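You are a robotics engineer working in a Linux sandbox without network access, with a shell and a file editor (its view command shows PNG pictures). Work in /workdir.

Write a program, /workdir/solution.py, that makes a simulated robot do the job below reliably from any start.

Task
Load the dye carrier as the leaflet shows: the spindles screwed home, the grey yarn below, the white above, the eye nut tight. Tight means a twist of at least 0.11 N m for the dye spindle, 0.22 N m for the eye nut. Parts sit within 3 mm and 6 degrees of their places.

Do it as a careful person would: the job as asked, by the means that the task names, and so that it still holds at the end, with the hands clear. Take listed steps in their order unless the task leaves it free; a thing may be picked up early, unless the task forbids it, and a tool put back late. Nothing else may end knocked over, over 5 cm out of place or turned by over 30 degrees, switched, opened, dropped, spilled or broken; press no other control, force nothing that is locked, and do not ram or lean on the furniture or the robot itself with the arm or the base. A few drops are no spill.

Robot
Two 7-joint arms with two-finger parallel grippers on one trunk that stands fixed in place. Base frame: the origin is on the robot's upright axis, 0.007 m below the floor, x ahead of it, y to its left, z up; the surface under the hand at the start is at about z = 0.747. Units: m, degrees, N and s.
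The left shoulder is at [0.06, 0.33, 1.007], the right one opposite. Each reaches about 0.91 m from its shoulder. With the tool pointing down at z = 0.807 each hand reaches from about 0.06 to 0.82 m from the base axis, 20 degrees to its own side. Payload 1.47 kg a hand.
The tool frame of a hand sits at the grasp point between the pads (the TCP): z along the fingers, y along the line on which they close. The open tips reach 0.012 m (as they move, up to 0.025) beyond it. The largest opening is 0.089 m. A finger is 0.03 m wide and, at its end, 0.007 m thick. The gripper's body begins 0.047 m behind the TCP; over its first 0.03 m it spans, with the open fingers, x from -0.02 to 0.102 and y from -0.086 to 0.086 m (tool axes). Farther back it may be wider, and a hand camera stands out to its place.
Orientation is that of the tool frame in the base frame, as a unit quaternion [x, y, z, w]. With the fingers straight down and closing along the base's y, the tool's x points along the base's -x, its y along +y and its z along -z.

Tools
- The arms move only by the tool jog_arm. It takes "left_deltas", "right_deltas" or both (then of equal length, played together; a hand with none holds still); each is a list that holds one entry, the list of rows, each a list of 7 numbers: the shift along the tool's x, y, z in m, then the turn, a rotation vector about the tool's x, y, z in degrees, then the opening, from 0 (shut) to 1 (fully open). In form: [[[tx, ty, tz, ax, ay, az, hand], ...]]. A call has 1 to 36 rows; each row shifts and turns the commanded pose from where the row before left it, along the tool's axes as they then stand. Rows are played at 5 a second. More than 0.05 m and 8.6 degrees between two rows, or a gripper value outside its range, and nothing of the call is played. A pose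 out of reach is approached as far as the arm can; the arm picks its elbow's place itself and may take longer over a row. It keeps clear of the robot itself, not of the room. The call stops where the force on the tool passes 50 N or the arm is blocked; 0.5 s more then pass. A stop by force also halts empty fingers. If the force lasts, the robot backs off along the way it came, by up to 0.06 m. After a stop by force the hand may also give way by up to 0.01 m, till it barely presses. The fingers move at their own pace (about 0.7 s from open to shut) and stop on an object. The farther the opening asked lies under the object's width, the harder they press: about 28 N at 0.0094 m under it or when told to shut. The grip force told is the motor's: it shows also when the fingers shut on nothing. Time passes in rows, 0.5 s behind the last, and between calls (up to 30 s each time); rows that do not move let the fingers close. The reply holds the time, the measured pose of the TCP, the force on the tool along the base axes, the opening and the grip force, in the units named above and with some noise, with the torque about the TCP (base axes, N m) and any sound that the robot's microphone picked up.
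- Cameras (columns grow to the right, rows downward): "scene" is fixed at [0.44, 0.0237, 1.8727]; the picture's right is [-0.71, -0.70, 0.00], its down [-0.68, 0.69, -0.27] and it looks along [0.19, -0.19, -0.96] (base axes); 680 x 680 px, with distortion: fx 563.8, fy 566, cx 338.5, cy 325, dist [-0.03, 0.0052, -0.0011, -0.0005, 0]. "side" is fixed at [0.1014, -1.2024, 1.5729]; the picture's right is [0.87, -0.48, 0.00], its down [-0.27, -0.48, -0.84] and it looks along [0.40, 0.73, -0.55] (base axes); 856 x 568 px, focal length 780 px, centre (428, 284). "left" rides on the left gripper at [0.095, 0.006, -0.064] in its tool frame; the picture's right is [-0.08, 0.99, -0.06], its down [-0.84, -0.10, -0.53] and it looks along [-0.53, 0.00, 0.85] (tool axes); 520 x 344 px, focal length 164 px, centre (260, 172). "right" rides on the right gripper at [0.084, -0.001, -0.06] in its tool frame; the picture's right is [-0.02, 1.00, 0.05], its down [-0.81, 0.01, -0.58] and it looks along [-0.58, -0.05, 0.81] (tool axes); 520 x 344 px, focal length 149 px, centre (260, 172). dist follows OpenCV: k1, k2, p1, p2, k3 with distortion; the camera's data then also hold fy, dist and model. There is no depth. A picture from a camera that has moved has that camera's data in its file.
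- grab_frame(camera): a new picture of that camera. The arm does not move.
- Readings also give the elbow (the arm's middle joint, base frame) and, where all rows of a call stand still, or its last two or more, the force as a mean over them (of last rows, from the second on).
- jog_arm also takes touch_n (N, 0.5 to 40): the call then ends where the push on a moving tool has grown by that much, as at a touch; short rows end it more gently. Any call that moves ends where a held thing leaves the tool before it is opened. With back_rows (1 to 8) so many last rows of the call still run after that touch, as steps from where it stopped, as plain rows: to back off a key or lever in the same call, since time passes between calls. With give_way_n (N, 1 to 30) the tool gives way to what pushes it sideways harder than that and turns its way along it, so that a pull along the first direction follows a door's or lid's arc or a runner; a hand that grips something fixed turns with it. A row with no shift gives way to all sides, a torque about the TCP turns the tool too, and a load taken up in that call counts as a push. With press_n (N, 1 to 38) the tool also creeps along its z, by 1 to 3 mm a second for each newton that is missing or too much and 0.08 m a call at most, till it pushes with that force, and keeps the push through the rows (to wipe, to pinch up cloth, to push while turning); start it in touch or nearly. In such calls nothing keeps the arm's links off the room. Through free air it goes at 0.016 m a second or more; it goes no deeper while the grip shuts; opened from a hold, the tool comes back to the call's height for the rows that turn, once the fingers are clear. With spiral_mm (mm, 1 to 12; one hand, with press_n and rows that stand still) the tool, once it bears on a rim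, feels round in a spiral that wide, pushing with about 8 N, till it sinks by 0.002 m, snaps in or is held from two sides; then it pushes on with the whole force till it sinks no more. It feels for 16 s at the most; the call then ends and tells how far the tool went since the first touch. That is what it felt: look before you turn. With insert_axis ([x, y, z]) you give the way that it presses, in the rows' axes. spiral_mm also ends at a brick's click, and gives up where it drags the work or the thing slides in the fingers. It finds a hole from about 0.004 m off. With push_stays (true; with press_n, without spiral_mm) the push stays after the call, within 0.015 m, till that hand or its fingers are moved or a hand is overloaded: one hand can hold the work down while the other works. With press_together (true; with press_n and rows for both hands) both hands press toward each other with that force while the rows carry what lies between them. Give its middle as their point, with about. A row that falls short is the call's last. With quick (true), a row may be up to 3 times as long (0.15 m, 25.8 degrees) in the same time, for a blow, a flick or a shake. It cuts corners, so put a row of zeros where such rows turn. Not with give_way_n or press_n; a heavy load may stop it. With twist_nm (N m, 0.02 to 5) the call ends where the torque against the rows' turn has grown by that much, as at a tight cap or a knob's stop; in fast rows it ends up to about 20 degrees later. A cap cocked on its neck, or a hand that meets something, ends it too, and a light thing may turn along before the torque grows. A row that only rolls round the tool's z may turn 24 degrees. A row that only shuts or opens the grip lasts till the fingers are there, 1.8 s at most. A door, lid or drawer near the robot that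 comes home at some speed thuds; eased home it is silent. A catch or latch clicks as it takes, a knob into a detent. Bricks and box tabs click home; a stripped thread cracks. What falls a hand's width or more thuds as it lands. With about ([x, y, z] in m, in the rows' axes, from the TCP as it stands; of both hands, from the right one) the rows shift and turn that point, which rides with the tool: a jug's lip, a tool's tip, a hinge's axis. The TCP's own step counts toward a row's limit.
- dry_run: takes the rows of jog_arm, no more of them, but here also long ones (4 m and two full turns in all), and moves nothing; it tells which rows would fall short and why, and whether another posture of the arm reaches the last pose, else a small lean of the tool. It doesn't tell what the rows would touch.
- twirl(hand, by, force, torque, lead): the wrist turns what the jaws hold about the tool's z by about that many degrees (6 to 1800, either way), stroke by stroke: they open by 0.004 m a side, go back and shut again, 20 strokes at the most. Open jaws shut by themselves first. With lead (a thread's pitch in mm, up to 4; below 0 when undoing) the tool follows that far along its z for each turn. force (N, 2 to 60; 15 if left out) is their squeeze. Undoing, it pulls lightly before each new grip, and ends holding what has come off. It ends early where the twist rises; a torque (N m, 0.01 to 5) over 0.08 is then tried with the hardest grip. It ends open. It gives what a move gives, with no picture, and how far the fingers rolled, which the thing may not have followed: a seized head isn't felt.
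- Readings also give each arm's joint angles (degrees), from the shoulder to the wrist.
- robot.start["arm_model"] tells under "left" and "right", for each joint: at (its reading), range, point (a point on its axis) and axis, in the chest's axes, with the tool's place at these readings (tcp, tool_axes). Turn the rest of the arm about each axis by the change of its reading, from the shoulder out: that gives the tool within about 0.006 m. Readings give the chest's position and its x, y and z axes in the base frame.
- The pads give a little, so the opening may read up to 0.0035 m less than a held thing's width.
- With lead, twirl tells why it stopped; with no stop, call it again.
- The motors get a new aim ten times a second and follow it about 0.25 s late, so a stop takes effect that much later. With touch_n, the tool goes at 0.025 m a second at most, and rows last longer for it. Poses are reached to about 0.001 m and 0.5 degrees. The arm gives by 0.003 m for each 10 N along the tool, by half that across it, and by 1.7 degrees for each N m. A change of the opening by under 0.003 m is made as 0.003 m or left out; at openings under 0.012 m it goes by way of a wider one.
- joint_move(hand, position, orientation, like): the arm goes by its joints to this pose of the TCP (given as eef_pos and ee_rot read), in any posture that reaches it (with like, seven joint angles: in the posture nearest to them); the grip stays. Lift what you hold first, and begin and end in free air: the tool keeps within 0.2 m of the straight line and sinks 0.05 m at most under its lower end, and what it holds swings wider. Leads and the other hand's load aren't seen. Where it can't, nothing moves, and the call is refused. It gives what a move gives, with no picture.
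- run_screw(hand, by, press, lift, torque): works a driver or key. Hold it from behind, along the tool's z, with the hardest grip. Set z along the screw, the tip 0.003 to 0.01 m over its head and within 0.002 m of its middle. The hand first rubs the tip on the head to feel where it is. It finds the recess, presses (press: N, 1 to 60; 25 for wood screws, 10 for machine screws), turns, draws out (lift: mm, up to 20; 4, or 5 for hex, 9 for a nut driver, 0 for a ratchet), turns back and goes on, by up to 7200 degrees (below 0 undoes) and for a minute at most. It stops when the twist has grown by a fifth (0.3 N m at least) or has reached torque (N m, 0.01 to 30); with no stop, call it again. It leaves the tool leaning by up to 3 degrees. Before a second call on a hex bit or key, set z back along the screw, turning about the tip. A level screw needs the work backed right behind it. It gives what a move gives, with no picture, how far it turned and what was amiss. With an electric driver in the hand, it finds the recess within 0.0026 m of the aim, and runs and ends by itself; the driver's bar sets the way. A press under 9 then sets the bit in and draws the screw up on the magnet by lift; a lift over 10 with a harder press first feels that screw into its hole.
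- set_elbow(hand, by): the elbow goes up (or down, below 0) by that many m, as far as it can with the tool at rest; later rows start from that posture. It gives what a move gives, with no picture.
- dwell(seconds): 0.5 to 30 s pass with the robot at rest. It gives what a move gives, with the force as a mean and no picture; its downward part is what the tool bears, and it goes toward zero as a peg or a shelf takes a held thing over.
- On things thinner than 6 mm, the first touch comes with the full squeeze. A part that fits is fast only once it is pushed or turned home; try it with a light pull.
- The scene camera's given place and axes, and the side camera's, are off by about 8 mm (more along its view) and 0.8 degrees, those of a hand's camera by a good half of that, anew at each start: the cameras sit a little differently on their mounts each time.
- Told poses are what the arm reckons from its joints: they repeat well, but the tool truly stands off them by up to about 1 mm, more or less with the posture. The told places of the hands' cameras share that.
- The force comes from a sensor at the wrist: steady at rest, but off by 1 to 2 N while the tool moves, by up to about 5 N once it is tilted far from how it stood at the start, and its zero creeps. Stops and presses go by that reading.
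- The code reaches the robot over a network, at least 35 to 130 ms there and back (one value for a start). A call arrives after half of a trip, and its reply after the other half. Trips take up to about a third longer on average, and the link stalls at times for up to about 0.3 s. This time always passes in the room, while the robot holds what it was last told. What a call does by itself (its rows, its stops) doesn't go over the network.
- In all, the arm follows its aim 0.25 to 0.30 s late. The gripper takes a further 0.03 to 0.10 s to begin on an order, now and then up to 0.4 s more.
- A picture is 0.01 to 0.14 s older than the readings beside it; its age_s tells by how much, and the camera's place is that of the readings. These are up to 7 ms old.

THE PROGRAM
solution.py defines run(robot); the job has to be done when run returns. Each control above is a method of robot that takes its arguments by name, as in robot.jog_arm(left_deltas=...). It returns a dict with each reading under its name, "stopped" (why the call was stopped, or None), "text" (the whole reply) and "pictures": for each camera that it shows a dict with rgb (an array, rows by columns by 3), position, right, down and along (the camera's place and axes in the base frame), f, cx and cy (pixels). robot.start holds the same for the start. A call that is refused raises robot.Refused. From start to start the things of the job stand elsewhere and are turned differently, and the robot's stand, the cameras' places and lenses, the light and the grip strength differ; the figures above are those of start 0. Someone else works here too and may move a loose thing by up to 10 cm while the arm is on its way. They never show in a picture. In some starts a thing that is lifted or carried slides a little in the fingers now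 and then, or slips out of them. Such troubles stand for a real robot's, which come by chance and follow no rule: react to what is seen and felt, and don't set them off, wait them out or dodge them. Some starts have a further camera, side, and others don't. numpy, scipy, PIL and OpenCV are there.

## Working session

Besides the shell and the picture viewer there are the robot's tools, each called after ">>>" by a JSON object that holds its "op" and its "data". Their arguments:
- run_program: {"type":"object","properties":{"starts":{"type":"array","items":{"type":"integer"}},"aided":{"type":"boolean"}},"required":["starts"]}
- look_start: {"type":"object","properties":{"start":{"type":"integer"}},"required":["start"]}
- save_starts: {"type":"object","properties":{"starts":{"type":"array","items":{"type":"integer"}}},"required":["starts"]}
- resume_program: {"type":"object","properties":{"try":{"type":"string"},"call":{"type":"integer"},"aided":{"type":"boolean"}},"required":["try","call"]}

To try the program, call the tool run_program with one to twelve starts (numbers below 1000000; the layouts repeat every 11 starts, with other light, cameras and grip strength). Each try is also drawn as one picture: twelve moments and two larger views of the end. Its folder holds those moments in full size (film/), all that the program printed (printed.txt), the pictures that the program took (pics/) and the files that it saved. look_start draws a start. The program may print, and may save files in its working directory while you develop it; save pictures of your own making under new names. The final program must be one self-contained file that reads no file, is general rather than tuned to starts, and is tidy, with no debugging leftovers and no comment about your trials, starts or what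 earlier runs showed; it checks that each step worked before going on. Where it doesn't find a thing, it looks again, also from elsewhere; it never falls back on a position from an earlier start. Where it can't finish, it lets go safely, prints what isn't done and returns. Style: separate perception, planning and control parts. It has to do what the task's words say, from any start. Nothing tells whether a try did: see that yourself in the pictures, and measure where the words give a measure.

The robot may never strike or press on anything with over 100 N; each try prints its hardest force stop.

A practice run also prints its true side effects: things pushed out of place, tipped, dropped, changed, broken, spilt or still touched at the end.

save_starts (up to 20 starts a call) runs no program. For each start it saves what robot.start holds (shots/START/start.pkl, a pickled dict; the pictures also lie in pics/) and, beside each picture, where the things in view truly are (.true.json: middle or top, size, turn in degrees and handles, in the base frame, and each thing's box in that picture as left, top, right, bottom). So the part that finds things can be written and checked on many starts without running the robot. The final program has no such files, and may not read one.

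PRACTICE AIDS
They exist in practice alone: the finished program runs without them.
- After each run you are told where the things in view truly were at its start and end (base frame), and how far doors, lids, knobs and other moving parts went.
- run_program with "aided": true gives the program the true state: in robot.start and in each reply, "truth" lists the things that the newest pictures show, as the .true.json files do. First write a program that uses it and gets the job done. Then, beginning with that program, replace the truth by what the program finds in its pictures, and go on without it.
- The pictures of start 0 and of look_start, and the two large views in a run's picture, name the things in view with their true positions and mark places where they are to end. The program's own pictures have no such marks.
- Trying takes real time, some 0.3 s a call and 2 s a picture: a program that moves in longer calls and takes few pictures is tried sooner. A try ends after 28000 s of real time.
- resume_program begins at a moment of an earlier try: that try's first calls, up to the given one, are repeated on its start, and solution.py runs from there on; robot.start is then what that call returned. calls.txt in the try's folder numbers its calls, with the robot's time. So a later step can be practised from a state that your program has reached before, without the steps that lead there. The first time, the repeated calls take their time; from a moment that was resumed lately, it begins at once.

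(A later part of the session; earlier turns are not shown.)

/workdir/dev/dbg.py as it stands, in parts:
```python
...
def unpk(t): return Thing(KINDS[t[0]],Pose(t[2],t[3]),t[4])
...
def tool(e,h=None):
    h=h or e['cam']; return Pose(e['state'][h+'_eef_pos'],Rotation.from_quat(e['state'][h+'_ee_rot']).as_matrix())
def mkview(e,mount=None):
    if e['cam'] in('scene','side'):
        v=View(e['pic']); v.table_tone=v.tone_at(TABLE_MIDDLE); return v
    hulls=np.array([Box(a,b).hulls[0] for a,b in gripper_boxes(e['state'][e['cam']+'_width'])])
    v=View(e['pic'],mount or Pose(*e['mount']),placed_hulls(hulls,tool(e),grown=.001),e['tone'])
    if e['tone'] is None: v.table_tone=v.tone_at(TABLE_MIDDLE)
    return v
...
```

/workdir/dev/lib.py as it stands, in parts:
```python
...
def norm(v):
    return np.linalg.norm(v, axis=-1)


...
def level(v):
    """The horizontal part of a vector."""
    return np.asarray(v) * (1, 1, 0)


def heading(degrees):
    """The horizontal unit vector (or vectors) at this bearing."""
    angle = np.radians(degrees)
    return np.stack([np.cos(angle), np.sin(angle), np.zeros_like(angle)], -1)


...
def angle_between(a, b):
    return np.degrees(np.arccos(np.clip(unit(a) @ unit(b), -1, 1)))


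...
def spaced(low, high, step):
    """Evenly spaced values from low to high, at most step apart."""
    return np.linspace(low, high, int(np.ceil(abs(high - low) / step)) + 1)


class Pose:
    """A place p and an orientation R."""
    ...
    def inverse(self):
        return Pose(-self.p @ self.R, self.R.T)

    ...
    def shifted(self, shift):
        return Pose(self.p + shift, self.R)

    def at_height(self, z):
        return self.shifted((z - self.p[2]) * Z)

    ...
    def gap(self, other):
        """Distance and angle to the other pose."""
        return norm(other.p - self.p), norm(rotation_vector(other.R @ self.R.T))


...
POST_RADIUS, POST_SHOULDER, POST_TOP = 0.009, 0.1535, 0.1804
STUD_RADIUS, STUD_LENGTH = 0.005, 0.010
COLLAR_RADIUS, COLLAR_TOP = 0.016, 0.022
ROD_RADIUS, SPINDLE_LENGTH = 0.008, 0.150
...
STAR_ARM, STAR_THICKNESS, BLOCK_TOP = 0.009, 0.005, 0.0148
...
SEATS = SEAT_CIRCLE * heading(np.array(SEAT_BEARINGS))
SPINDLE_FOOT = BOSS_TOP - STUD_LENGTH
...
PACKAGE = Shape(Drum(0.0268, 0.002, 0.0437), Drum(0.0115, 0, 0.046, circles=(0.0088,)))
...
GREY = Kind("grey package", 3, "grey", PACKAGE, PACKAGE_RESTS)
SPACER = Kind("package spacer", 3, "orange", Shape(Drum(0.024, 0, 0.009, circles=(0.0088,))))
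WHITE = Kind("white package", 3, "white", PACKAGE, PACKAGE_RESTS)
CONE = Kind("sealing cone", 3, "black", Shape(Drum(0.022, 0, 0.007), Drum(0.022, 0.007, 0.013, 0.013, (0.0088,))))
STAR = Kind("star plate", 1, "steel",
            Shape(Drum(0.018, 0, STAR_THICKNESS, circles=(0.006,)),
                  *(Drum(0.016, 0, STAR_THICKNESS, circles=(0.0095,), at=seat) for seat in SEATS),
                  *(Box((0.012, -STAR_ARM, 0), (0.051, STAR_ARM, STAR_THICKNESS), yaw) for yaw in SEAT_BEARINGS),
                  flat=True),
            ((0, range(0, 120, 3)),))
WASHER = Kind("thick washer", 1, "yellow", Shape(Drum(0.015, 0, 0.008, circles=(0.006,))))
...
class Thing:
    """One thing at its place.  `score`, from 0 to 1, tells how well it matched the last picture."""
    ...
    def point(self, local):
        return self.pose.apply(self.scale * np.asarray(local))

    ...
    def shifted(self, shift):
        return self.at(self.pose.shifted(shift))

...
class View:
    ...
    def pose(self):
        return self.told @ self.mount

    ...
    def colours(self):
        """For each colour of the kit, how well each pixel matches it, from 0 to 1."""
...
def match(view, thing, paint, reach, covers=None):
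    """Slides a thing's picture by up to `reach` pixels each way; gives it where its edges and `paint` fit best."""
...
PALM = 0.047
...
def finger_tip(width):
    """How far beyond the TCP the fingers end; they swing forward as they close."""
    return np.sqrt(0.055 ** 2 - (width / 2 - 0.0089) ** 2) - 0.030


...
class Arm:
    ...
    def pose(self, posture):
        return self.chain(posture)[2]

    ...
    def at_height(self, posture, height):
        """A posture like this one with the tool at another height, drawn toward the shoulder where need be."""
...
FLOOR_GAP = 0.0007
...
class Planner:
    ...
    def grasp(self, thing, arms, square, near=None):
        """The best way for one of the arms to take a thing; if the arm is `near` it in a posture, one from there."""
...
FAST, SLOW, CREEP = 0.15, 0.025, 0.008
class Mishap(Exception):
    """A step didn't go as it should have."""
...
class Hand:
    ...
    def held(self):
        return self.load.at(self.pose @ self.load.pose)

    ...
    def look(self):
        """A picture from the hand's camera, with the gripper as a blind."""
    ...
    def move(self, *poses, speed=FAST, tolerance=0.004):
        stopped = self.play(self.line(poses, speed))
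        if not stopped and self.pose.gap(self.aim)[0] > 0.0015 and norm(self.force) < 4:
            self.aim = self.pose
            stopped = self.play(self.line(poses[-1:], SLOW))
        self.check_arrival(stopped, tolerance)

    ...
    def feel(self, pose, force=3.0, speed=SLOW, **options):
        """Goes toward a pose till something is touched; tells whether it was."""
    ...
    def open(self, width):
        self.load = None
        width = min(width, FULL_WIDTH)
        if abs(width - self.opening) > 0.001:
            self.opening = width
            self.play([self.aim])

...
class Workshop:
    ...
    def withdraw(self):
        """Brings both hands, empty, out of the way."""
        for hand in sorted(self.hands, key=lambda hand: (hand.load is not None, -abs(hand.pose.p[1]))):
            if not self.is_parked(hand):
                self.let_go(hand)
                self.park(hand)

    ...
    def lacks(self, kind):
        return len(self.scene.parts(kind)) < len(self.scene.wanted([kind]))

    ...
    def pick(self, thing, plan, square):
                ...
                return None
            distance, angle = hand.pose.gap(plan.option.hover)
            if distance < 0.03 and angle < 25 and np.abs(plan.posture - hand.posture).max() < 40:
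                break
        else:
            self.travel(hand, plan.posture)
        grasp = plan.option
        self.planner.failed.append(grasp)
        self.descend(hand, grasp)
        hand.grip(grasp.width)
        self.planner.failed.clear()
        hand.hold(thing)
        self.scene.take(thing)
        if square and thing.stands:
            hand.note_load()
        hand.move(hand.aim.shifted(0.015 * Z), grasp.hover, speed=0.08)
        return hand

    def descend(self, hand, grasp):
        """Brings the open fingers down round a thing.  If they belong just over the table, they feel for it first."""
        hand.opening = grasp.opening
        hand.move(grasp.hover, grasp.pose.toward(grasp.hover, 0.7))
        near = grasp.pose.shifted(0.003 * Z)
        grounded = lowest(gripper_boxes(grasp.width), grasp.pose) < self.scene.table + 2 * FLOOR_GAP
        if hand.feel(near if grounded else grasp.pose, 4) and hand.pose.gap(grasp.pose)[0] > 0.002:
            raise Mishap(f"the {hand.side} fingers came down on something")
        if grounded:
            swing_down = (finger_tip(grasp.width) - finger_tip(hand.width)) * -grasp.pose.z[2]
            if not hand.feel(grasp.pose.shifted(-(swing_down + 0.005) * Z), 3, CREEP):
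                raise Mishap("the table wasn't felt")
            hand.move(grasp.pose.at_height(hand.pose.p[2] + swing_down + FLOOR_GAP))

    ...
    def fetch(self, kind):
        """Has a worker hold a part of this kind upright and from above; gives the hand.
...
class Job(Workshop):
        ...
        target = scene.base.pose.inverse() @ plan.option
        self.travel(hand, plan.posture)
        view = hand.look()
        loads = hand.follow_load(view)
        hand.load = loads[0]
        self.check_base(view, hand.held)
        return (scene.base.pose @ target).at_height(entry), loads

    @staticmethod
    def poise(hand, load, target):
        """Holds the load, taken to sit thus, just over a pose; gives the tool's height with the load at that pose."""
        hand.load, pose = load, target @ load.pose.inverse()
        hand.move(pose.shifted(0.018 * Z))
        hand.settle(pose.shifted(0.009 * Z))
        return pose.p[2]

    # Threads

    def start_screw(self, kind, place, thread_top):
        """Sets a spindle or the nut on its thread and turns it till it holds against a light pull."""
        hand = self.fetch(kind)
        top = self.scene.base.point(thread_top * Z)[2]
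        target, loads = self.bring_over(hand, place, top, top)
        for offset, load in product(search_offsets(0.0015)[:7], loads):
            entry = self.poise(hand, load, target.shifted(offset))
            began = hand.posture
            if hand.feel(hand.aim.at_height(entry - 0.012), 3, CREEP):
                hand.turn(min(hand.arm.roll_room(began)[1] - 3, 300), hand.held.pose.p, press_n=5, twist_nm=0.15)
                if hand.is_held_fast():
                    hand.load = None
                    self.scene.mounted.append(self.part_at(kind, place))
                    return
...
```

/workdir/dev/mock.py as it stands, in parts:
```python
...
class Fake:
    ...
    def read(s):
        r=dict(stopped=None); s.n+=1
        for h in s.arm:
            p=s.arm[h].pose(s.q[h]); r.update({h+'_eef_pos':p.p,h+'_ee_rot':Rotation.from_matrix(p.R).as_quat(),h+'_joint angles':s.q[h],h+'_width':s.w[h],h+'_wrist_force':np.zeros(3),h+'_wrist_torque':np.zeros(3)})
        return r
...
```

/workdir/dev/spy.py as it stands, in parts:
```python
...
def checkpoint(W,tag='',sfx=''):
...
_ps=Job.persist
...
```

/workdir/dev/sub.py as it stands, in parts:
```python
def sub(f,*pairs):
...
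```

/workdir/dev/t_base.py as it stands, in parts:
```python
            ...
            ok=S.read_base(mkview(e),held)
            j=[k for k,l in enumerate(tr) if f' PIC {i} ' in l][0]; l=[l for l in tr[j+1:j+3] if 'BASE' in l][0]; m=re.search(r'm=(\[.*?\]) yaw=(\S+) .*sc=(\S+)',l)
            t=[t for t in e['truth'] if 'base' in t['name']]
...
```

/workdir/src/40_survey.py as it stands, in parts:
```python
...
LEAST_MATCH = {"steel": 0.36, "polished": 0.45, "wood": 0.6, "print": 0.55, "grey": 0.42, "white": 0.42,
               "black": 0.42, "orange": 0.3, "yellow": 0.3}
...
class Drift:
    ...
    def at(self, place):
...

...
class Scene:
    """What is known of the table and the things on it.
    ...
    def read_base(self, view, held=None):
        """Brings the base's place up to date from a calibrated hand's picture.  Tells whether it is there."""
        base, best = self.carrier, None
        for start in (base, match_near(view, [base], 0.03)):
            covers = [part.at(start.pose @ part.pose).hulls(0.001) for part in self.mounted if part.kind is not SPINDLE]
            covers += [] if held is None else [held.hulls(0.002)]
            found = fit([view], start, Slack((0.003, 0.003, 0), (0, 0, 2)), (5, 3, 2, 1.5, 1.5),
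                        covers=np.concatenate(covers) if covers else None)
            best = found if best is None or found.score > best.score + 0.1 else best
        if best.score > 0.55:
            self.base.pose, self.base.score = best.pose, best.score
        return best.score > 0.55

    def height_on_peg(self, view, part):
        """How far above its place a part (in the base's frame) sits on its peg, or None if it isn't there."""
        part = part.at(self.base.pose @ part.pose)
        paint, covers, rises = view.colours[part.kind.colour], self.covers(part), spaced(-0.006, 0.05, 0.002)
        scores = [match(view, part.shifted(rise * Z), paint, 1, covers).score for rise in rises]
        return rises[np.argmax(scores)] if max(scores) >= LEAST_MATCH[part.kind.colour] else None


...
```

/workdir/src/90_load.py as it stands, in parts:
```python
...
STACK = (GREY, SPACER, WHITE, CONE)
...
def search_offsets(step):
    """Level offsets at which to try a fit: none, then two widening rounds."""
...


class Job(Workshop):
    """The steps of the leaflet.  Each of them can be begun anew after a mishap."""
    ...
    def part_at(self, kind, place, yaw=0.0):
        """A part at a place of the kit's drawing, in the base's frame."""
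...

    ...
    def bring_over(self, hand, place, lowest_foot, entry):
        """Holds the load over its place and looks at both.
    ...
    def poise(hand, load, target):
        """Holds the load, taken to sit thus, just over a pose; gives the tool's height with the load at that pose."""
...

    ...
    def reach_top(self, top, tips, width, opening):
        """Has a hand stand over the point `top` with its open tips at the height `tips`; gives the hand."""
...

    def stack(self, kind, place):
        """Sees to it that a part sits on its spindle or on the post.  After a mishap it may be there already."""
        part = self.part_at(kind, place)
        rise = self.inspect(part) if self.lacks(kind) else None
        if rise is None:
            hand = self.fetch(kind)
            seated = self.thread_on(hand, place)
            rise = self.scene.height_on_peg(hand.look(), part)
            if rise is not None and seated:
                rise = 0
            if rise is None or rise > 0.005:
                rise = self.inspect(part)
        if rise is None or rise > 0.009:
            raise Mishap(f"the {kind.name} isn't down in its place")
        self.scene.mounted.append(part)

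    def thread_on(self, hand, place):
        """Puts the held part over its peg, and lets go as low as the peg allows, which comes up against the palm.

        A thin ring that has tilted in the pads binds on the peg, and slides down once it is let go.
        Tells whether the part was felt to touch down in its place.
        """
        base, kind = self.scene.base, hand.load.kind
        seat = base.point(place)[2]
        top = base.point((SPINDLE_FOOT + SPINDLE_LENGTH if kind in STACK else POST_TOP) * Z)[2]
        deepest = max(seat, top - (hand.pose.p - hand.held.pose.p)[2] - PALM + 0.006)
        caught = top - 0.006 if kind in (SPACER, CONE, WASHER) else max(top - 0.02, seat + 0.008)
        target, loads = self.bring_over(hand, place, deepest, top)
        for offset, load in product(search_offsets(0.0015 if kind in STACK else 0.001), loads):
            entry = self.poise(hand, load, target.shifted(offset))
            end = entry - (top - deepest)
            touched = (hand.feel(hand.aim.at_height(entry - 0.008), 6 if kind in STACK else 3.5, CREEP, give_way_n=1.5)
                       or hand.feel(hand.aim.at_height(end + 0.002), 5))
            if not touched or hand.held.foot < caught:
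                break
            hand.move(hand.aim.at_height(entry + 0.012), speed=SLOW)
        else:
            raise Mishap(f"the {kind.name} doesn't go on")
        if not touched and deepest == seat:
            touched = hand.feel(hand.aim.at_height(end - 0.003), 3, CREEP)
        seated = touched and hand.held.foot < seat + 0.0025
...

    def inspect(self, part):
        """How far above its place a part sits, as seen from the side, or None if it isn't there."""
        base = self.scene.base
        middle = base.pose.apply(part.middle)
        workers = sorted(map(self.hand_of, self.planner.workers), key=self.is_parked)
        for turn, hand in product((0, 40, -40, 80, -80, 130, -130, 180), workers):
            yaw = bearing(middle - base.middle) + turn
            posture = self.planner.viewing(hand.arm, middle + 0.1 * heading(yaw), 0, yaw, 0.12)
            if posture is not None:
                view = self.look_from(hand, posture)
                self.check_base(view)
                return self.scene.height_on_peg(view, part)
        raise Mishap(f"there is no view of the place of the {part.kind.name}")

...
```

View /workdir/v/a.png

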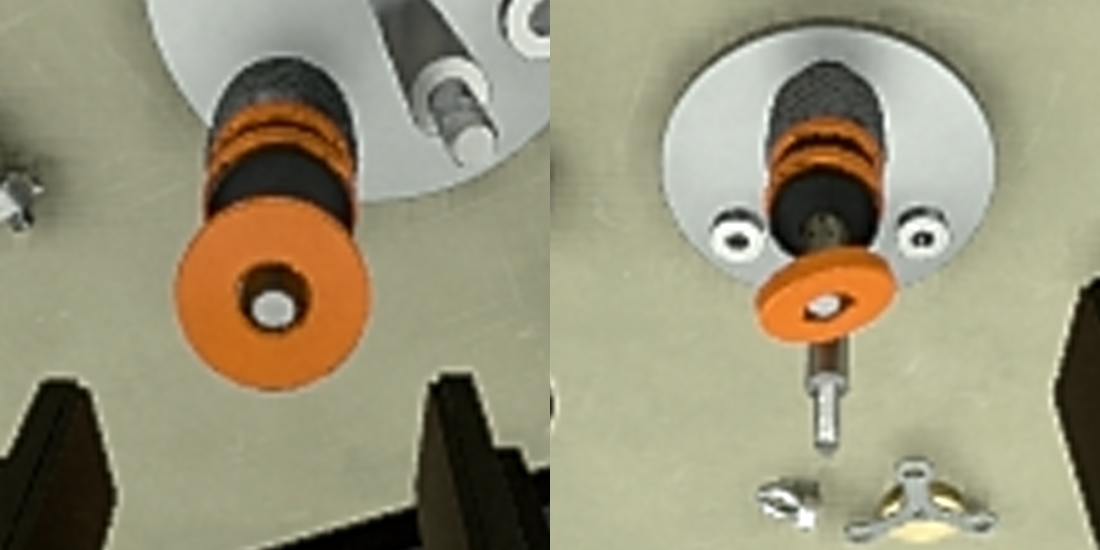

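```bash
cd /workdir && python3 - <<'E'
import sys; sys.path.insert(0,'dev')
from sub import sub
s=open('src/90_load.py').read()
a=s.index('    def stack(self'); b=s.index('    def inspect(self')
s=s[:a]+'''    def stack(self, kind, place):
        """Sees to it that a part sits on its spindle or on the post.  After a mishap it may be there already."""
        part = self.part_at(kind, place)
        rise = self.inspect(part) if self.lacks(kind) else None
        if rise is None:
            hand = self.fetch(kind)
            seated = self.thread_on(hand, place)
            rise = self.scene.height_on_peg(hand.look(), part)
            if rise is not None and seated:
                rise = 0
            if rise is None or rise > 0.005:
                rise = self.inspect(part)
        if rise is not None and rise > 0.005:
            self.press_down(kind, place)
            rise = self.inspect(part)
        if rise is None or rise > 0.009:
            raise Mishap(f"the {kind.name} isn't down in its place")
        self.scene.mounted.append(part)

    def peg_top(self, kind, place):
        return self.scene.base.point(level(place) + (SPINDLE_FOOT + SPINDLE_LENGTH if kind in STACK else POST_TOP) * Z)

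    def thread_on(self, hand, place):
        """Puts the held part over its peg, and lets go as low as the peg allows, which comes up against the palm.

        A thin ring that has tilted in the pads binds on the peg, and is let go there.
        Tells whether the part was felt to touch down in its place.
        """
        kind = hand.load.kind
        seat, top = self.scene.base.point(place)[2], self.peg_top(kind, place)[2]
        depth = min(top - seat, (hand.pose.p - hand.held.pose.p)[2] + PALM - 0.006)
        least_depth = 0.007 if kind in (SPACER, CONE, WASHER) else min(0.02, top - seat - 0.008)
        target, loads = self.bring_over(hand, place, top - depth, top)
        for offset, load in product(search_offsets(0.0025 if kind in STACK else 0.001), loads):
            entry = self.poise(hand, load, target.shifted(offset))
            for _ in range(4):
                touched = (hand.feel(hand.aim.at_height(entry - 0.009), 4.5, CREEP / 2, give_way_n=1.5)
                           or hand.feel(hand.aim.at_height(entry - depth + 0.002), 5, give_way_n=1.5))
                if not 0.002 < entry - hand.pose.p[2] < least_depth:
                    break
            if entry - hand.pose.p[2] >= least_depth:
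                break
            hand.move(hand.aim.at_height(entry + 0.012), speed=SLOW)
        else:
            raise Mishap(f"the {kind.name} doesn't go on")
        if not touched and depth == top - seat:
            touched = hand.feel(hand.aim.at_height(entry - depth - 0.003), 3, CREEP)
        seated = touched and hand.held.foot < seat + 0.0025
        hand.open(hand.width + 0.012)
        hand.move(hand.aim.at_height(entry + 0.04))
        return seated

    def press_down(self, kind, place):
        """Levels a part that hangs cocked on its peg: the finger tips come down on it at both sides of the peg."""
        top = self.peg_top(kind, place)
        opening = 2 * (ROD_RADIUS if kind in STACK else STUD_RADIUS) + 0.007
        hand = self.reach_top(top + kind.shape.height * Z, top[2] + kind.shape.height + 0.015, opening, opening)
        above = hand.aim
        hand.feel(above.at_height(top[2] - 0.032 + finger_tip(opening)), 6, 2 * CREEP)
        hand.move(above)

'''+s[b:]
open('src/90_load.py','w').write(s)
sub('src/40_survey.py',
("""        if best.score > 0.55:
            self.base.pose, self.base.score = best.pose, best.score
        return best.score > 0.55
""","""        if best.score < 0.48:
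            return False
        self.base.pose, self.base.score = best.pose, best.score
        return True
"""),
("""        part = part.at(self.base.pose @ part.pose)
        paint, covers, rises = view.colours[part.kind.colour], self.covers(part), spaced(-0.006, 0.05, 0.002)
        scores = [match(view, part.shifted(rise * Z), paint, 1, covers).score for rise in rises]
        return rises[np.argmax(scores)] if max(scores) >= LEAST_MATCH[part.kind.colour] else None
""","""        rises = spaced(-0.006, self.base.height - part.foot, 0.002)
        part = part.at(self.base.pose @ part.pose)
        paint, covers = view.colours[part.kind.colour], self.covers(part)
        scores = np.array([match(view, part.shifted(rise * Z), paint, 1, covers).score for rise in rises])
        scores *= scores >= np.where(rises < 0.012, LEAST_MATCH[part.kind.colour], 0.55)
        return rises[scores.argmax()] if scores.any() else None
"""))
E
./build.sh; cat > dev/t_peg.py <<'E'
exec(open('/workdir/dev/dbg.py').read())
import re,collections
# absent parts: on the pictures after a part is put on, ask for the same kind on the pegs that are still bare
res=collections.defaultdict(list)
for d in sorted(glob.glob('/workdir/runs/029_*'))[int(sys.argv[1])::2]:
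    n,s=re.findall(r'(\d+)_start(\d+)',d)[0]
    for i,e in enumerate(load(int(n),s)):
        if not e['tag'].endswith(('stack/look','inspect/look_from/look')): continue
        S=Scene(); th=[unpk(t) for t in e['things']]; S.base=th[0]; S.table=e['table']
        S.mounted=[t.at(S.base.pose.inverse()@t.pose) for t in th[1:] if norm(level(t.middle-S.base.middle))<.07 and t.stands]
        k=len(S.mounted)-3
        if k>=12: continue
        kind=STACK[k//3]; h=SPINDLE_FOOT+COLLAR_TOP+sum(q.shape.height for q in STACK[:k//3]); v=mkview(e)
        mk=lambda j:Thing(kind,Pose(S.scale*(SEATS[j]+h*Z)),S.scale)
        r=S.height_on_peg(v,mk(k%3)); res[kind.name,'there'].append(None if r is None else round(r*1000)); S.mounted.append(mk(k%3))
        for j in range(k%3+1,3):
            r=S.height_on_peg(v,mk(j)); res[kind.name,'absent'].append(None if r is None else round(r*1000))
for k,v in sorted(res.items()): print(k,dict(collections.Counter(v)))
E
python3 dev/t_peg.py 0 > /tmp/p0 & python3 dev/t_peg.py 1; wait; cat /tmp/p0
cat > dev/x_thread.py <<'E'
def _exp(self):
    bo=self.bring_over; off=[0,0]
    def bo2(hand,*a):
        t,l=bo(hand,*a)
        for _ in range(off[1]):
            e=self.poise(hand,l[0],t.shifted(.006*hand.aim.x)); hand.feel(hand.aim.at_height(e-.008),6,CREEP); hand.move(hand.aim.at_height(e+.012))
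        return t.shifted(off[0]),l
    self.bring_over=bo2
    h=SPINDLE_FOOT+COLLAR_TOP
    for k,(kind,r,cock) in enumerate(((GREY,.0025,0),(SPACER,0,9),(CONE,0,7),(SPACER,.0025,0),(CONE,.0025,0),(SPACER,.0045,0),(CONE,.0045,0),(STAR,.001,0),(WASHER,.001,0))):
        off[:]=r*heading(k*137),cock
        place=SEATS[0]+h*Z if kind in STACK else (POST_SHOULDER+(kind is WASHER)*STAR_THICKNESS)*Z; h+=kind.shape.height-(kind is CONE)*.002
        del self.bring_over; checkpoint(self,f'step {k} {kind.name}'); self.bring_over=bo2
        self.stack(kind,place)
Job.run=_exp
Mishap.__init__=Exception.__init__
E
./build.sh dev/spy.py /tmp/o.py dev/x_thread.py; cat /tmp/o.py
```

```text
('grey package', 'absent') {None: 18}
('grey package', 'there') {-6: 8, -2: 4, -4: 3, 0: 3}
('package spacer', 'absent') {None: 18}
('package spacer', 'there') {-6: 1, -2: 7, -4: 1, 0: 6, 2: 3}
('sealing cone', 'absent') {None: 18}
('sealing cone', 'there') {0: 4, 2: 4, 4: 4, -2: 6}
('white package', 'absent') {None: 18}
('white package', 'there') {-4: 5, -2: 4, -6: 3, 0: 2, 2: 4}
('grey package', 'absent') {None: 18}
('grey package', 'there') {-4: 5, -2: 3, -6: 9, 2: 1}
('package spacer', 'absent') {None: 18}
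('package spacer', 'there') {-2: 5, 2: 6, 0: 7}
('sealing cone', 'absent') {None: 18}
('sealing cone', 'there') {-2: 7, 6: 3, 4: 2, 0: 5, 2: 1}
('white package', 'absent') {None: 18}
('white package', 'there') {2: 3, 0: 4, 4: 3, 6: 1, -2: 4, -4: 3}
MAX_MISHAPS=3; RESUME=('029_start37',150)
```

>>> {"op": "resume_program", "data": {"try": "029_start37", "call": 150, "aided": true}}

```text
start 37: the program ran to its end; ended at 750 s after 313 calls; force stops 0; side effects: dc star is still touched; picture: runs/032_start37/film.png
truly, at the start (base frame, m): carrier base middle [0.511, -0.063, 0.834], turned -97.0 degrees; grey trial package middle [0.724, 0.553, 0.77], turned -179.0 degrees; white trial package middle [0.35, -0.134, 0.77], turned -162.0 degrees; package spacer middle [0.521, -0.246, 0.753], turned 72.0 degrees; sealing cone middle [0.736, 0.429, 0.755], turned 51.0 degrees; grey trial package middle [0.356, -0.335, 0.77], turned 34.0 degrees; white trial package middle [0.557, 0.352, 0.77], turned -71.0 degrees; package spacer middle [0.542, 0.517, 0.753], turned 59.0 degrees; sealing cone middle [0.608, -0.218, 0.755], turned 108.0 degrees; grey trial package middle [0.728, 0.308, 0.77], turned 70.0 degrees; white trial package middle [0.723, -0.043, 0.77], turned 58.0 degrees; package spacer middle [0.721, -0.182, 0.753], turned -165.0 degrees; sealing cone middle [0.817, 0.068, 0.755], turned 18.0 degrees; star plate middle [0.714, -0.341, 0.765], turned -91.0 degrees; thick washer middle [0.887, 0.245, 0.752], turned 103.0 degrees; dye spindle middle [0.565, 0.118, 0.76], turned -77.0 degrees
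truly, at the end (base frame, m): carrier base middle [0.511, -0.063, 0.834], turned -97.0 degrees; grey trial package middle [0.724, 0.553, 0.77], turned -179.0 degrees; white trial package middle [0.35, -0.134, 0.77], turned -162.0 degrees; package spacer middle [0.489, -0.008, 0.833], turned 147.0 degrees; sealing cone middle [0.489, -0.008, 0.864], turned -28.0 degrees; grey trial package middle [0.488, -0.008, 0.807], turned 112.0 degrees; white trial package middle [0.557, 0.352, 0.77], turned -71.0 degrees; package spacer middle [0.489, -0.008, 0.874], turned 16.0 degrees; sealing cone middle [0.488, -0.008, 0.843], turned -176.0 degrees; grey trial package middle [0.728, 0.308, 0.77], turned 70.0 degrees; white trial package middle [0.723, -0.043, 0.77], turned 58.0 degrees; package spacer middle [0.488, -0.008, 0.853], turned -93.0 degrees; sealing cone middle [0.489, -0.008, 0.884], turned 2.0 degrees; star plate middle [0.716, -0.342, 0.765], turned -93.0 degrees; thick washer middle [0.887, 0.245, 0.752], turned 103.0 degrees; dye spindle middle [0.565, 0.118, 0.76], turned -77.0 degrees
t on {width * 1000:.0f} mm")
<run_path>.Mishap: the right hand shut to 0 mm, not on 17 mm
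```

```bash
cd /workdir && grep "CHECKP\|thread_on/feel\|press_down/feel\|PEG\|SEATED" runs/032_start37/trace.txt | grep -v "PIC" | sed 's/ T [-0-9. ]* w .*q7 [^ ]*//; s/_th2.//; s/stopped in row.*: //' | cut -c1-110; grep -A8 "SEE.*star" runs/032_start37/trace.txt | sed 's/ T [-0-9. ]* w / w /' | cut -c1-170 | head -12
```

```text
CHECKPOINT 152 step 0 grey package
167 306.4 r thread_on/feel 0.491 -0.0085 0.9511 F -0.7 0.4 0.2  TOUCH
168 308.0 r thread_on/feel 0.4907 -0.0083 0.9506 F -0.8 0.5 0.6  TOUCH
169 309.8 r thread_on/feel 0.4901 -0.0084 0.9499 F -0.8 0.4 0.1  TOUCH
170 311.5 r thread_on/feel 0.4899 -0.0083 0.9499 F -0.1 0.6 0.1  TOUCH
175 319.3 r thread_on/feel 0.4946 -0.0086 0.9536 F -0.1 0.3 0.8  TOUCH
179 326.3 r thread_on/feel 0.4932 -0.0063 0.9537 F -0.2 0.6 1.0  TOUCH
185 335.4 r thread_on/feel 0.4905 -0.0074 0.9507 F -0.6 0.0 0.3  TOUCH
186 337.1 r thread_on/feel 0.4902 -0.0077 0.9502 F -0.2 0.3 0.4  TOUCH
187 338.9 r thread_on/feel 0.49 -0.0079 0.9498 F -0.3 -0.1 0.3  TOUCH
188 340.8 r thread_on/feel 0.4897 -0.008 0.9454 F -0.3 0.3 -0.1 
189 344.6 r thread_on/feel 0.4895 -0.0079 0.8678 F -0.2 0.1 0.3 
   SEATED False
   PEG grey package -0.006 sc 0.91 true [-0.3, 1.0, 0.2]
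CHECKPOINT 192 step 1 package spacer
247 422.9 r thread_on/feel 0.4893 -0.0073 0.9284 F 0.5 1.4 0.8  TOUCH
251 430.0 r thread_on/feel 0.4913 -0.0077 0.9284 F -0.2 0.7 0.6  TOUCH
256 439.0 r thread_on/feel 0.49 -0.0065 0.9213 F -1.7 0.9 2.0 
257 440.1 r thread_on/feel 0.4898 -0.0065 0.92 F -0.8 0.9 1.0  TOUCH
   SEATED False
   PEG package spacer -0.002 sc 0.93 true [-0.2, 0.8, -0.0]
CHECKPOINT 260 step 2 sealing cone
306 508.9 r thread_on/feel 0.4891 -0.0066 0.9282 F 0.3 1.5 0.6  TOUCH
307 511.3 r thread_on/feel 0.4893 -0.0065 0.9215 F 0.2 0.7 0.3 
308 512.3 r thread_on/feel 0.4893 -0.0064 0.9215 F -0.3 0.5 0.9  TOUCH
   SEATED False
   PEG sealing cone 0.0594 sc 0.77 true [-0.4, 2.9, 60.5]
   PEG sealing cone -0.006 sc 0.81 true [-1.1, 2.6, 60.5]
CHECKPOINT 314 step 3 package spacer
332 544.3 r thread_on/feel 0.4901 -0.0074 0.9253 F -0.7 0.5 0.5  TOUCH
333 546.1 r thread_on/feel 0.4899 -0.0073 0.9206 F -2.7 -0.9 1.2 
334 548.7 r thread_on/feel 0.4898 -0.0073 0.8787 F -0.9 0.1 0.6  TOUCH
   SEATED False
   PEG package spacer -0.0001 sc 0.9 true [-1.1, 1.0, 2.0]
CHECKPOINT 337 step 4 sealing cone
359 585.0 l thread_on/feel 0.4864 -0.0111 0.9318 F -0.5 0.7 -1.1  TOUCH
363 592.7 l thread_on/feel 0.489 -0.0093 0.9277 F -0.2 1.7 -1.5  TOUCH
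364 594.5 l thread_on/feel 0.489 -0.009 0.9269 F -0.3 1.6 -0.8  TOUCH
365 596.1 l thread_on/feel 0.4889 -0.0086 0.9241 F -1.9 3.0 -0.6 
366 597.4 l thread_on/feel 0.4888 -0.0077 0.9166 F -0.8 1.2 -1.6  TOUCH
   SEATED False
   PEG sealing cone 0.0076 sc 0.82 true [0.7, 2.3, 1.5]
   PEG sealing cone -0.0002 sc 0.88 true [-2.5, 3.1, 1.5]
CHECKPOINT 372 step 5 package spacer
388 630.5 l thread_on/feel 0.4922 -0.0121 0.9311 F -0.4 0.9 -1.0  TOUCH
392 637.7 l thread_on/feel 0.4957 -0.0119 0.9293 F -0.5 0.6 -0.5  TOUCH
393 639.2 l thread_on/feel 0.4958 -0.0119 0.9293 F -0.6 0.6 -0.6  TOUCH
394 640.7 l thread_on/feel 0.4958 -0.012 0.9293 F -0.6 0.6 -0.6  TOUCH
395 642.2 l thread_on/feel 0.4959 -0.012 0.9293 F -0.3 0.6 -1.0  TOUCH
399 649.5 l thread_on/feel 0.4934 -0.0101 0.9291 F -0.6 0.5 -0.8  TOUCH
400 651.0 l thread_on/feel 0.4935 -0.0102 0.9291 F -0.5 0.6 -1.0  TOUCH
401 652.5 l thread_on/feel 0.4935 -0.0102 0.9291 F -0.4 0.7 -0.9  TOUCH
402 654.0 l thread_on/feel 0.4935 -0.0103 0.9291 F -0.6 0.7 -0.8  TOUCH
407 662.8 l thread_on/feel 0.4905 -0.0094 0.9257 F -1.0 1.2 -1.4  TOUCH
408 664.5 l thread_on/feel 0.4901 -0.0091 0.9244 F -1.0 0.9 -1.3  TOUCH
409 665.7 l thread_on/feel 0.4899 -0.0091 0.9239 F -1.3 0.9 -0.9 
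410 666.8 l thread_on/feel 0.4893 -0.0089 0.9206 F -0.9 1.0 -1.5  TOUCH
   SEATED False
   PEG package spacer -0.0 sc 0.88 true [0.4, 1.1, 2.9]
CHECKPOINT 413 step 6 sealing cone
447 724.5 l thread_on/feel 0.488 -0.0072 0.9259 F 1.3 -1.3 -2.6  TOUCH
   SEATED False
   PEG sealing cone 0.0058 sc 0.84 true [0.7, 2.1, 2.5]
   PEG sealing cone -0.0001 sc 0.83 true [-2.0, 2.9, 2.5]
CHECKPOINT 454 step 7 star plate
   SEE True star plate m=[0.7002, -0.3399, 0.7653] yaw=-0.2 z=[0.0, 0.0, 1.0] s=0.9512 sc=0.90 moved [0.5, 3.6, 0.0] err [-13.8, 1.1, 0.3]
461 745.4 r pick/descend/move 0.6858 -0.3131 0.842 F -0.1 0.7 0.1 w 0.0433 q7 60.6 
462 748.2 r pick/descend/feel 0.6852 -0.3131 0.7885 F -0.2 0.7 0.3 w 0.0433 q7 60.3 
463 749.7 r pick/grip/shuts_on 0.6855 -0.3131 0.7909 F -0.6 0.7 3.4 w 0.0 q7 60.4 
Traceback (most recent call last):
  File "solution.py", line 2735, in run
    try: f(robot)
         ~^^^^^^^
  File "solution.py", line 2783, in run
```

```bash
cd /workdir && python3 - <<'E'
exec(open('dev/dbg.py').read())
import re
for f in sorted(glob.glob('runs/02[89]_*/trace.txt')+glob.glob('runs/032*/trace.txt')):
    L=open(f).read().split('\n')
    for i,l in enumerate(L):
        if 'SEE True star' in l and 'descend' in L[i+1]:
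            m=np.array(eval(re.search(r'm=(\[.*?\])',l)[1])); blk=[x.split() for x in L[i+1:i+8]]
            k=[j for j,w in enumerate(blk) if len(w)>4 and 'shuts_on' in w[3]]
            if not k: continue
            k=k[0]; a,b=blk[k-1],blk[k]; pi=int(L[i-1].split()[2]); n,s=re.findall(r'(\d+)_start(\d+)',f)[0]
            e=pickle.load(open(f.replace('trace.txt','log.pkl'),'rb'))[pi]; T=tool(e)
            p=np.array(a[4:7],float); q=np.array(b[4:7],float); tip=p+T.z*finger_tip(.018)
            print(n,s,a[2],'tilt %.0f'%angle_between(T.z,-Z),'tip r %.0f z %.1f'%(norm(level(tip-m))*1000,(tip[2]-m[2])*1000),'rise %.1f'%((q-p)[2]*1000),'Fz',b[10],'w',b[16],'zerr',l.split(',')[-1])
E
grep -n "STAR" src/60_plan.py
```

```text
028 19 r tilt 10 tip r 26 z 0.9 rise 0.1 Fz 1.8 w 0.0188 zerr  1.4]
028 19 r tilt 0 tip r 34 z -1.5 rise 0.1 Fz 2.4 w 0.0188 zerr  -0.2]
028 22 r tilt 10 tip r 24 z 1.5 rise -0.3 Fz -0.5 w 0.0181 zerr  0.8]
028 22 r tilt 0 tip r 32 z -1.4 rise 0.0 Fz 0.5 w 0.0181 zerr  0.2]
028 23 r tilt 10 tip r 38 z 1.1 rise -0.3 Fz 1.5 w 0.0173 zerr  -0.4]
028 23 r tilt 0 tip r 30 z -1.4 rise -0.1 Fz 1.3 w 0.0168 zerr  -0.3]
028 25 r tilt 0 tip r 30 z -1.9 rise 0.2 Fz -0.8 w 0.0171 zerr  -0.1]
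028 26 r tilt 10 tip r 39 z 0.5 rise -0.1 Fz 0.5 w 0.0172 zerr  -0.1]
028 26 r tilt 0 tip r 30 z -1.6 rise 0.0 Fz 0.8 w 0.0172 zerr  -0.1]
028 27 r tilt 10 tip r 25 z 0.6 rise 0.2 Fz -0.6 w 0.0184 zerr  1.2]
028 27 r tilt 0 tip r 33 z -1.7 rise -0.1 Fz -0.5 w 0.0184 zerr  0.1]
028 28 r tilt 10 tip r 41 z 0.7 rise 0.4 Fz 0.5 w 0.0183 zerr  1.3]
028 28 r tilt 0 tip r 33 z -2.2 rise 0.0 Fz 0.3 w 0.0183 zerr  0.1]
028 29 r tilt 0 tip r 28 z 0.2 rise -0.1 Fz -0.2 w 0.0173 zerr  0.7]
028 29 r tilt 0 tip r 30 z -2.1 rise 0.0 Fz 0.5 w 0.0173 zerr  0.5]
028 30 r tilt 10 tip r 26 z 0.9 rise 0.0 Fz -0.9 w 0.0188 zerr  1.4]
028 30 r tilt 0 tip r 34 z -1.6 rise 0.0 Fz -0.7 w 0.0188 zerr  -0.2]
028 31 r tilt 0 tip r 30 z -1.7 rise 0.0 Fz 0.2 w 0.0171 zerr  -0.2]
028 32 r tilt 10 tip r 22 z 0.5 rise 0.2 Fz 1.1 w 0.0168 zerr  0.0]
028 32 r tilt 0 tip r 30 z -2.1 rise 0.2 Fz 0.3 w 0.0172 zerr  0.1]
029 24 r tilt 10 tip r 24 z 0.7 rise 0.2 Fz -0.1 w 0.0175 zerr  0.7]
029 24 r tilt 0 tip r 31 z -1.2 rise -0.1 Fz -0.6 w 0.0175 zerr  0.2]
029 33 r tilt 10 tip r 24 z 0.7 rise 0.3 Fz 0.9 w 0.0179 zerr  0.8]
029 33 r tilt 0 tip r 32 z -1.7 rise -0.1 Fz 0.4 w 0.0179 zerr  0.2]
029 34 r tilt 10 tip r 38 z 0.8 rise 0.0 Fz 0.2 w 0.0171 zerr  -0.7]
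029 34 r tilt 0 tip r 30 z -1.1 rise -0.1 Fz -0.4 w 0.0171 zerr  -0.6]
029 35 r tilt 10 tip r 23 z 1.1 rise 0.0 Fz 0.5 w 0.0177 zerr  0.6]
029 35 r tilt 0 tip r 31 z -1.5 rise -0.1 Fz 4.3 w 0.0177 zerr  0.1]
029 36 r tilt 0 tip r 31 z -1.6 rise 0.2 Fz -0.8 w 0.017 zerr  0.1]
029 37 r tilt 10 tip r 35 z -1.8 rise 0.5 Fz 0.6 w 0.0171 zerr  0.3]
029 37 r tilt 0 tip r 31 z -2.0 rise 0.1 Fz 0.8 w 0.0171 zerr  0.2]
029 38 r tilt 10 tip r 25 z 1.0 rise 0.0 Fz 0.4 w 0.0185 zerr  1.5]
029 38 r tilt 0 tip r 32 z -2.0 rise -0.1 Fz 0.4 w 0.0185 zerr  0.3]
029 39 r tilt 0 tip r 33 z -1.3 rise 0.1 Fz -0.9 w 0.0185 zerr  0.7]
029 40 r tilt 10 tip r 23 z 1.4 rise 0.2 Fz -0.2 w 0.0173 zerr  0.1]
029 40 r tilt 0 tip r 31 z -0.8 rise -0.1 Fz 0.2 w 0.0173 zerr  -0.2]
029 41 r tilt 10 tip r 26 z 2.5 rise -0.9 Fz 0.5 w 0.0189 zerr  1.4]
029 41 r tilt 0 tip r 34 z -6.0 rise 0.1 Fz -0.9 w 0.0195 zerr  -3.8]
029 41 r tilt 0 tip r 34 z -2.0 rise -0.3 Fz 0.2 w 0.0189 zerr  -0.2]
029 42 r tilt 0 tip r 30 z -1.6 rise -0.2 Fz 0.6 w 0.0173 zerr  -0.2]
029 43 r tilt 10 tip r 21 z 1.6 rise -0.1 Fz 1.1 w 0.0173 zerr  -0.1]
029 43 r tilt 0 tip r 30 z -1.4 rise -0.1 Fz 0.6 w 0.0167 zerr  -0.0]
032 37 r tilt 10 tip r 35 z -1.4 rise 2.4 Fz 3.4 w 0.0 zerr  0.3]
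106:            for grasp in grasps_at(tips, 2 * STAR_ARM * thing.scale, cost):
132:    if thing.kind is STAR:
```

```bash
cd /workdir && sed -n 1,215p src/60_plan.py
```

```text
# ======================================================================================================================
# Planning: grasps, places and ways
# ======================================================================================================================

HOVER = 0.075
FLOOR_GAP = 0.0007
PITCHES = (0, 10, -10, 20, -20, 30, -30, 38, -38, 46, -46, 54, -54)
ROLLS = (0, 12, -12, 22, -22, 30, -30, 36, -36)
WORK_REACH = 0.6
LEAST_ELBOW = 28
CARRYING_HEIGHT = 0.09
PARKED = np.array([-85.0, -20, 0, 122, 0, 78, 0])


@dataclass
class Grasp:
    """A pose of the tool, the width of what it takes there, and the opening with which it comes."""
    pose: Pose
    width: float
    opening: float
    cost: float

    @property
    def hover(self):
        return self.pose.shifted(HOVER * unit(Z - 2 * self.pose.z))

    def likeness(self, other):
        """From 0 to 1, how nearly the fingers come down in the same places in two grasps."""
        return ramp(norm(self.pose.p - other.pose.p), 0.04, 0.005) * ramp(abs(self.pose.y @ other.pose.y), 0.6, 1)


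@dataclass
class Plan:
    """An option that was chosen, the arm for it, and the posture in which that arm begins."""
    option: object
    arm: Arm
    posture: np.ndarray
    cost: float


def cheapest(options, assess, patience=np.inf):
    """The cheapest plan, or the cheapest of the first so many that are found.

    Options are (cost, option); assess(option) gives its plans, with what they cost on top.
    """
    best = None
    for cost, option in sorted(options, key=lambda entry: entry[0]):
        if best is not None and (cost >= best.cost or patience <= 0):
            break
        for plan in assess(option):
            plan.cost += cost
            patience -= 1
            if best is None or plan.cost < best.cost:
                best = plan
    return best


def pinch(low, depth, closing, down, pitch):
    """The tool's pose when its pads reach down to `low` and bear on the `depth` above it.

    The tool leans from `down` by `pitch` about the line of closing; then it is a corner of the pads that is lowest.
    """
    z = rotation(pitch * closing) @ down
    x, angle = np.cross(closing, z), np.radians(abs(pitch))
    if pitch == 0:
        return Pose(low, axes(z, x))
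    aside = min((PAD_HALF - depth / 2 * np.sin(angle)) / np.cos(angle), 0.35 * depth * (1 / np.tan(angle) - 1))
    return Pose(low + np.sign(pitch) * (PAD_HALF * x - aside * np.cross(closing, down)), axes(z, x))


def grasps_at(tips, width, cost):
    """Grasps with the middle of the finger tips at this pose: with room to spare, and a narrow one."""
    pose = tips.shifted(-finger_tip(width) * tips.z)
    return [Grasp(pose, width, width + 0.018, cost), Grasp(pose, width, width + 0.008, cost + 0.8)]


def ring_grasps(thing, pitches):
    foot = thing.middle - thing.height / 2 * Z
    for yaw, pitch in product(range(0, 360, 10), pitches):
        depth = min(thing.height - FLOOR_GAP, 0.018 + abs(pitch) * 0.0003)
        bearing_depth = depth / 3 if thing.kind is CONE else depth
        tips = pinch(foot + (thing.height - depth) * Z, bearing_depth, heading(yaw), -Z, pitch)
        yield from grasps_at(tips, 2 * thing.radius, abs(pitch) / 10)


def lying_grasps(thing, station, radius, depth, square, cost=0.0):
    """Grasps across a round thing that lies on its side, at a station along its axis.

    The square one has the camera toward the thing's foot, which leaves its top free for the other hand.
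    """
    axis, centre = thing.pose.z, thing.point(station * Z)
    for roll, pitch, side in [(0, 0, 1)] if square else product(ROLLS, PITCHES, (1, -1)):
        down = rotation(roll * axis) @ axes(axis, -Z)[:, 0]
        reach = depth + abs(pitch) * 0.0001 - abs(roll) * 0.0001
        tips = pinch(centre + reach * down, reach, side * np.cross(axis, down), down, pitch)
        yield from grasps_at(tips, 2 * radius * thing.scale, cost + abs(pitch) / 8 + abs(roll) / 12 + 0.3 * (side < 0))


def star_grasps(thing, pitches):
    for yaw, side, pitch in product(SEAT_BEARINGS, (1, -1), pitches):
        arm = thing.pose.R @ heading(yaw)
        foot = thing.middle + 0.032 * thing.scale * arm - thing.height / 2 * Z
        for under in (-FLOOR_GAP, 0.01) if pitch else (-FLOOR_GAP,):
            tips = pinch(foot - under * Z, thing.height + under, side * np.cross(Z, arm), -Z, pitch)
            cost = abs(pitch) / (10 if under > 0 else 4) + 2 * (side < 0)
            for grasp in grasps_at(tips, 2 * STAR_ARM * thing.scale, cost):
                yield replace(grasp, opening=grasp.opening + 0.008)


def top_grip(thing):
    """How far above a standing thing's foot the finger tips take it, and its width there."""
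    if thing.kind is SPINDLE:
        return thing.height - 0.04, 2 * ROD_RADIUS * thing.scale
    if thing.kind is NUT:
        return NUT_BODY * thing.scale + 0.005, 2 * EYE_WIRE * thing.scale
    return max(thing.height - 0.018, 0), 2 * thing.radius


def top_grasps(thing, yaws):
    """Grasps along a thing's axis, with the camera toward these bearings of the thing."""
    tips, width = top_grip(thing)
    return [Grasp(thing.pose @ Pose((tips + finger_tip(width)) * Z, axes(-Z, heading(yaw))), width, width + 0.02, 0)
            for yaw in yaws]


def grasps(thing, square):
    """The ways to take a thing.  Only `square` ones hold it so that it can be mounted, or passed on upright."""
    pitches = (0,) if square else PITCHES
    if thing.kind is SPINDLE:
        return [grasp for station in spaced(0.045, 0.085 if square else 0.125, 0.01)
                for grasp in lying_grasps(thing, station, ROD_RADIUS, 0.007, square, 60 * abs(station - 0.055))]
    if thing.kind is STAR:
        return star_grasps(thing, pitches) if thing.propping < 3 or not square else []
    if thing.kind is NUT:
        return top_grasps(thing, (0, 180)) if thing.stands else lying_grasps(thing, 0.002, NUT_RADIUS, 0.008, square)
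    if thing.stands:
        return ring_grasps(thing, pitches)
    if thing.kind is CONE:
        return ring_grasps(thing, (46, 54) if square else PITCHES)
    return lying_grasps(thing, PACKAGE.height / 2, PACKAGE.radius, 0.01, square)


def resting_axis(thing, leaning):
    """The direction of a thing's z in its nearest way of lying.  If it has no lean, it tips toward `leaning`."""
    z = thing.pose.z
    tilt = np.radians(min([tilt for tilt, _ in thing.kind.rests], key=lambda tilt: abs(tilt - angle_between(z, Z))))
    return np.cos(tilt) * Z + np.sin(tilt) * unit(level(leaning if abs(z[2]) > 0.97 else z))


def crowding(clearance):
    """The cost of coming this close to something."""
    return 2.5 * ramp(clearance, 0.009, 0.001)


@dataclass
class Planner:
    """Chooses grasps, places and ways through the scene as it is known, but for the things that it is `ignoring`.

    It shuns grasps like those that have `failed`.
    """
    scene: Scene
    arms: list
    failed: list
    ignoring: tuple = ()

    @cached_property
    def stand(self):
        """Points on the arms' columns and on the pole between them."""
        pole = np.mean([arm.shoulder for arm in self.arms], axis=0)
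        columns = [tube(arm.shoulder - 0.27 * Z, arm.shoulder, 0.07) for arm in self.arms]
        return np.vstack([tube(pole - 0.27 * Z, pole + 0.6 * Z, 0.025), *columns])

    def cloud(self, *but):
        return np.vstack([self.stand] + [thing.skin for thing in self.scene.things([*but, *self.ignoring])])

    @property
    def workers(self):
        """The arms that reach all of the base."""
        return [arm for arm in self.arms if norm(level(self.scene.base.pose.p - arm.shoulder)) < WORK_REACH + 0.02]

    def takers(self, thing):
        """The arms that may fetch a part: a worker if it stands, else the one that can pass it on to a worker."""
        workers = self.workers or self.arms
        return workers if thing.stands else [self.arms[1 - self.arms.index(arm)] for arm in workers]

    def blockers(self, planning, point, staying):
        """As few loose parts near a point as have to go for planning(planner) to give a plan."""
        near = [thing for thing in self.scene.loose if thing not in staying and norm(thing.middle - point) < 0.3]
        near.sort(key=lambda thing: -norm(thing.middle - point))
        if not near or planning(replace(self, ignoring=near)) is None:
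            return []
        for thing in list(near):
            fewer = [other for other in near if other is not thing]
            if fewer and planning(replace(self, ignoring=fewer)) is not None:
                near = fewer
        return near

    def reach(self, arm, poses, cloud):
        """The postures in which an arm passes through these poses with its limbs clear, or None."""
        posture = arm.posture(poses[0]) if all(map(arm.may_reach, poses)) else None
        postures = None if posture is None else arm.follow(posture, poses)
        if postures is None or min(posture[3] for posture in postures) < LEAST_ELBOW:
            return None
        clear = min(arm.limb_clearance(posture, cloud, self.scene.table) for posture in postures[::-3])
        return postures if clear > 0.01 else None

    def is_covered(self, thing):
        """Whether another loose part lies over a thing."""
        over = [other.skin for other in self.scene.loose if other not in self.ignoring
                and other.is_near(thing) and other.middle[2] > thing.middle[2] + 0.004]
        return any(hidden(skin, thing.middle - 10 * Z, thing.hulls(-0.001)).any() for skin in over)

    def grasp(self, thing, arms, square, near=None):
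        """The best way for one of the arms to take a thing; if the arm is `near` it in a posture, one from there."""
        if self.is_covered(thing):
```

```bash
cd /workdir && python3 - <<'E'
import sys; sys.path.insert(0,'dev')
from sub import sub
sub('src/80_job.py',
("self.descend(hand, grasp)","self.descend(hand, grasp, thing.foot)"),
("""    def descend(self, hand, grasp):
        \"\"\"Brings the open fingers down round a thing.  If they belong just over the table, they feel for it first.\"\"\"
""","""    @staticmethod
    def descend(hand, grasp, floor):
        \"\"\"Brings the open fingers down round a thing.  If they belong just over its floor, they feel for that first.\"\"\"
"""),
("grasp.pose) < self.scene.table + 2 * FLOOR_GAP","grasp.pose) < floor + 2 * FLOOR_GAP"),
("""        if grounded:
            swing_down = (finger_tip(grasp.width) - finger_tip(hand.width)) * -grasp.pose.z[2]
            if not hand.feel(grasp.pose.shifted(-(swing_down + 0.005) * Z), 3, CREEP):
                raise Mishap("the table wasn't felt")
            hand.move(""","""        swing_down = (finger_tip(grasp.width) - finger_tip(hand.width)) * -grasp.pose.z[2]
        if grounded and hand.feel(grasp.pose.shifted(-(swing_down + 0.005) * Z), 3, CREEP):
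            hand.move("""))
sub('src/90_load.py',
("""            if rise is not None and seated:
                rise = 0
            if rise is None or rise > 0.005:
                rise = self.inspect(part)
""","""            if rise is None:
                rise = self.inspect(part)
            elif seated:
                rise = 0
"""),
("""            for _ in range(4):
                touched = (hand.feel(hand.aim.at_height(entry - 0.009), 4.5, CREEP / 2, give_way_n=1.5)
                           or hand.feel(hand.aim.at_height(entry - depth + 0.002), 5, give_way_n=1.5))
                if not 0.002 < entry - hand.pose.p[2] < least_depth:
                    break
""","""            touched = self.ease_on(hand, entry, depth, least_depth)
"""),
("""    def press_down(self""","""    @staticmethod
    def ease_on(hand, entry, depth, least_depth):
        \"\"\"Lowers the load, which gives way to the peg's taper and is pushed anew while it gains ground there.

        Tells whether it was held up.
        \"\"\"
        force = 8 if hand.load.kind.shape is PACKAGE else 4.5
        for _ in range(6):
            before = hand.pose
            touched = (hand.feel(hand.aim.at_height(entry - 0.009), force, CREEP / 2, give_way_n=1.5)
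                       or hand.feel(hand.aim.at_height(entry - depth + 0.002), 5, give_way_n=1.5))
            if not 0.002 < entry - hand.pose.p[2] < least_depth or hand.pose.gap(before)[0] < 0.0002:
                break
        return touched

    def press_down(self"""))
E
cat > dev/x_thread.py <<'E'
def _exp(self):
    bo=self.bring_over; off=[0,0]
    def bo2(hand,*a):
        t,l=bo(hand,*a)
        for _ in range(off[1]):
            e=self.poise(hand,l[0],t.shifted((.006 if l[0].kind in STACK else .004)*hand.aim.x)); hand.feel(hand.aim.at_height(e-.008),6,CREEP); hand.move(hand.aim.at_height(e+.012))
        return t.shifted(off[0]),l
    self.bring_over=bo2
    h=SPINDLE_FOOT+COLLAR_TOP
    for k,(kind,r,cock) in enumerate(((GREY,.0025,0),(SPACER,0,13),(WHITE,.0025,0),(CONE,0,8),(STAR,.001,0),(WASHER,0,5))):
        off[:]=r*heading(k*137),cock
        place=SEATS[0]+h*Z if kind in STACK else (POST_SHOULDER+(kind is WASHER)*STAR_THICKNESS)*Z; h+=kind.shape.height
        del self.bring_over; checkpoint(self,f'step {k} {kind.name}'); self.bring_over=bo2
        def f():
            try: self.stack(kind,place)
            finally: off[1]=0
        _ps(self,f)
        if kind in (STAR,WASHER): _ps(self,self.press_down,kind,place)
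    self.withdraw()
Job.run=_exp
Mishap.__init__=Exception.__init__
E
./build.sh dev/spy.py /tmp/o.py dev/x_thread.py; awk 'length>120' dev/lib.py
```

```text
(no output)
```

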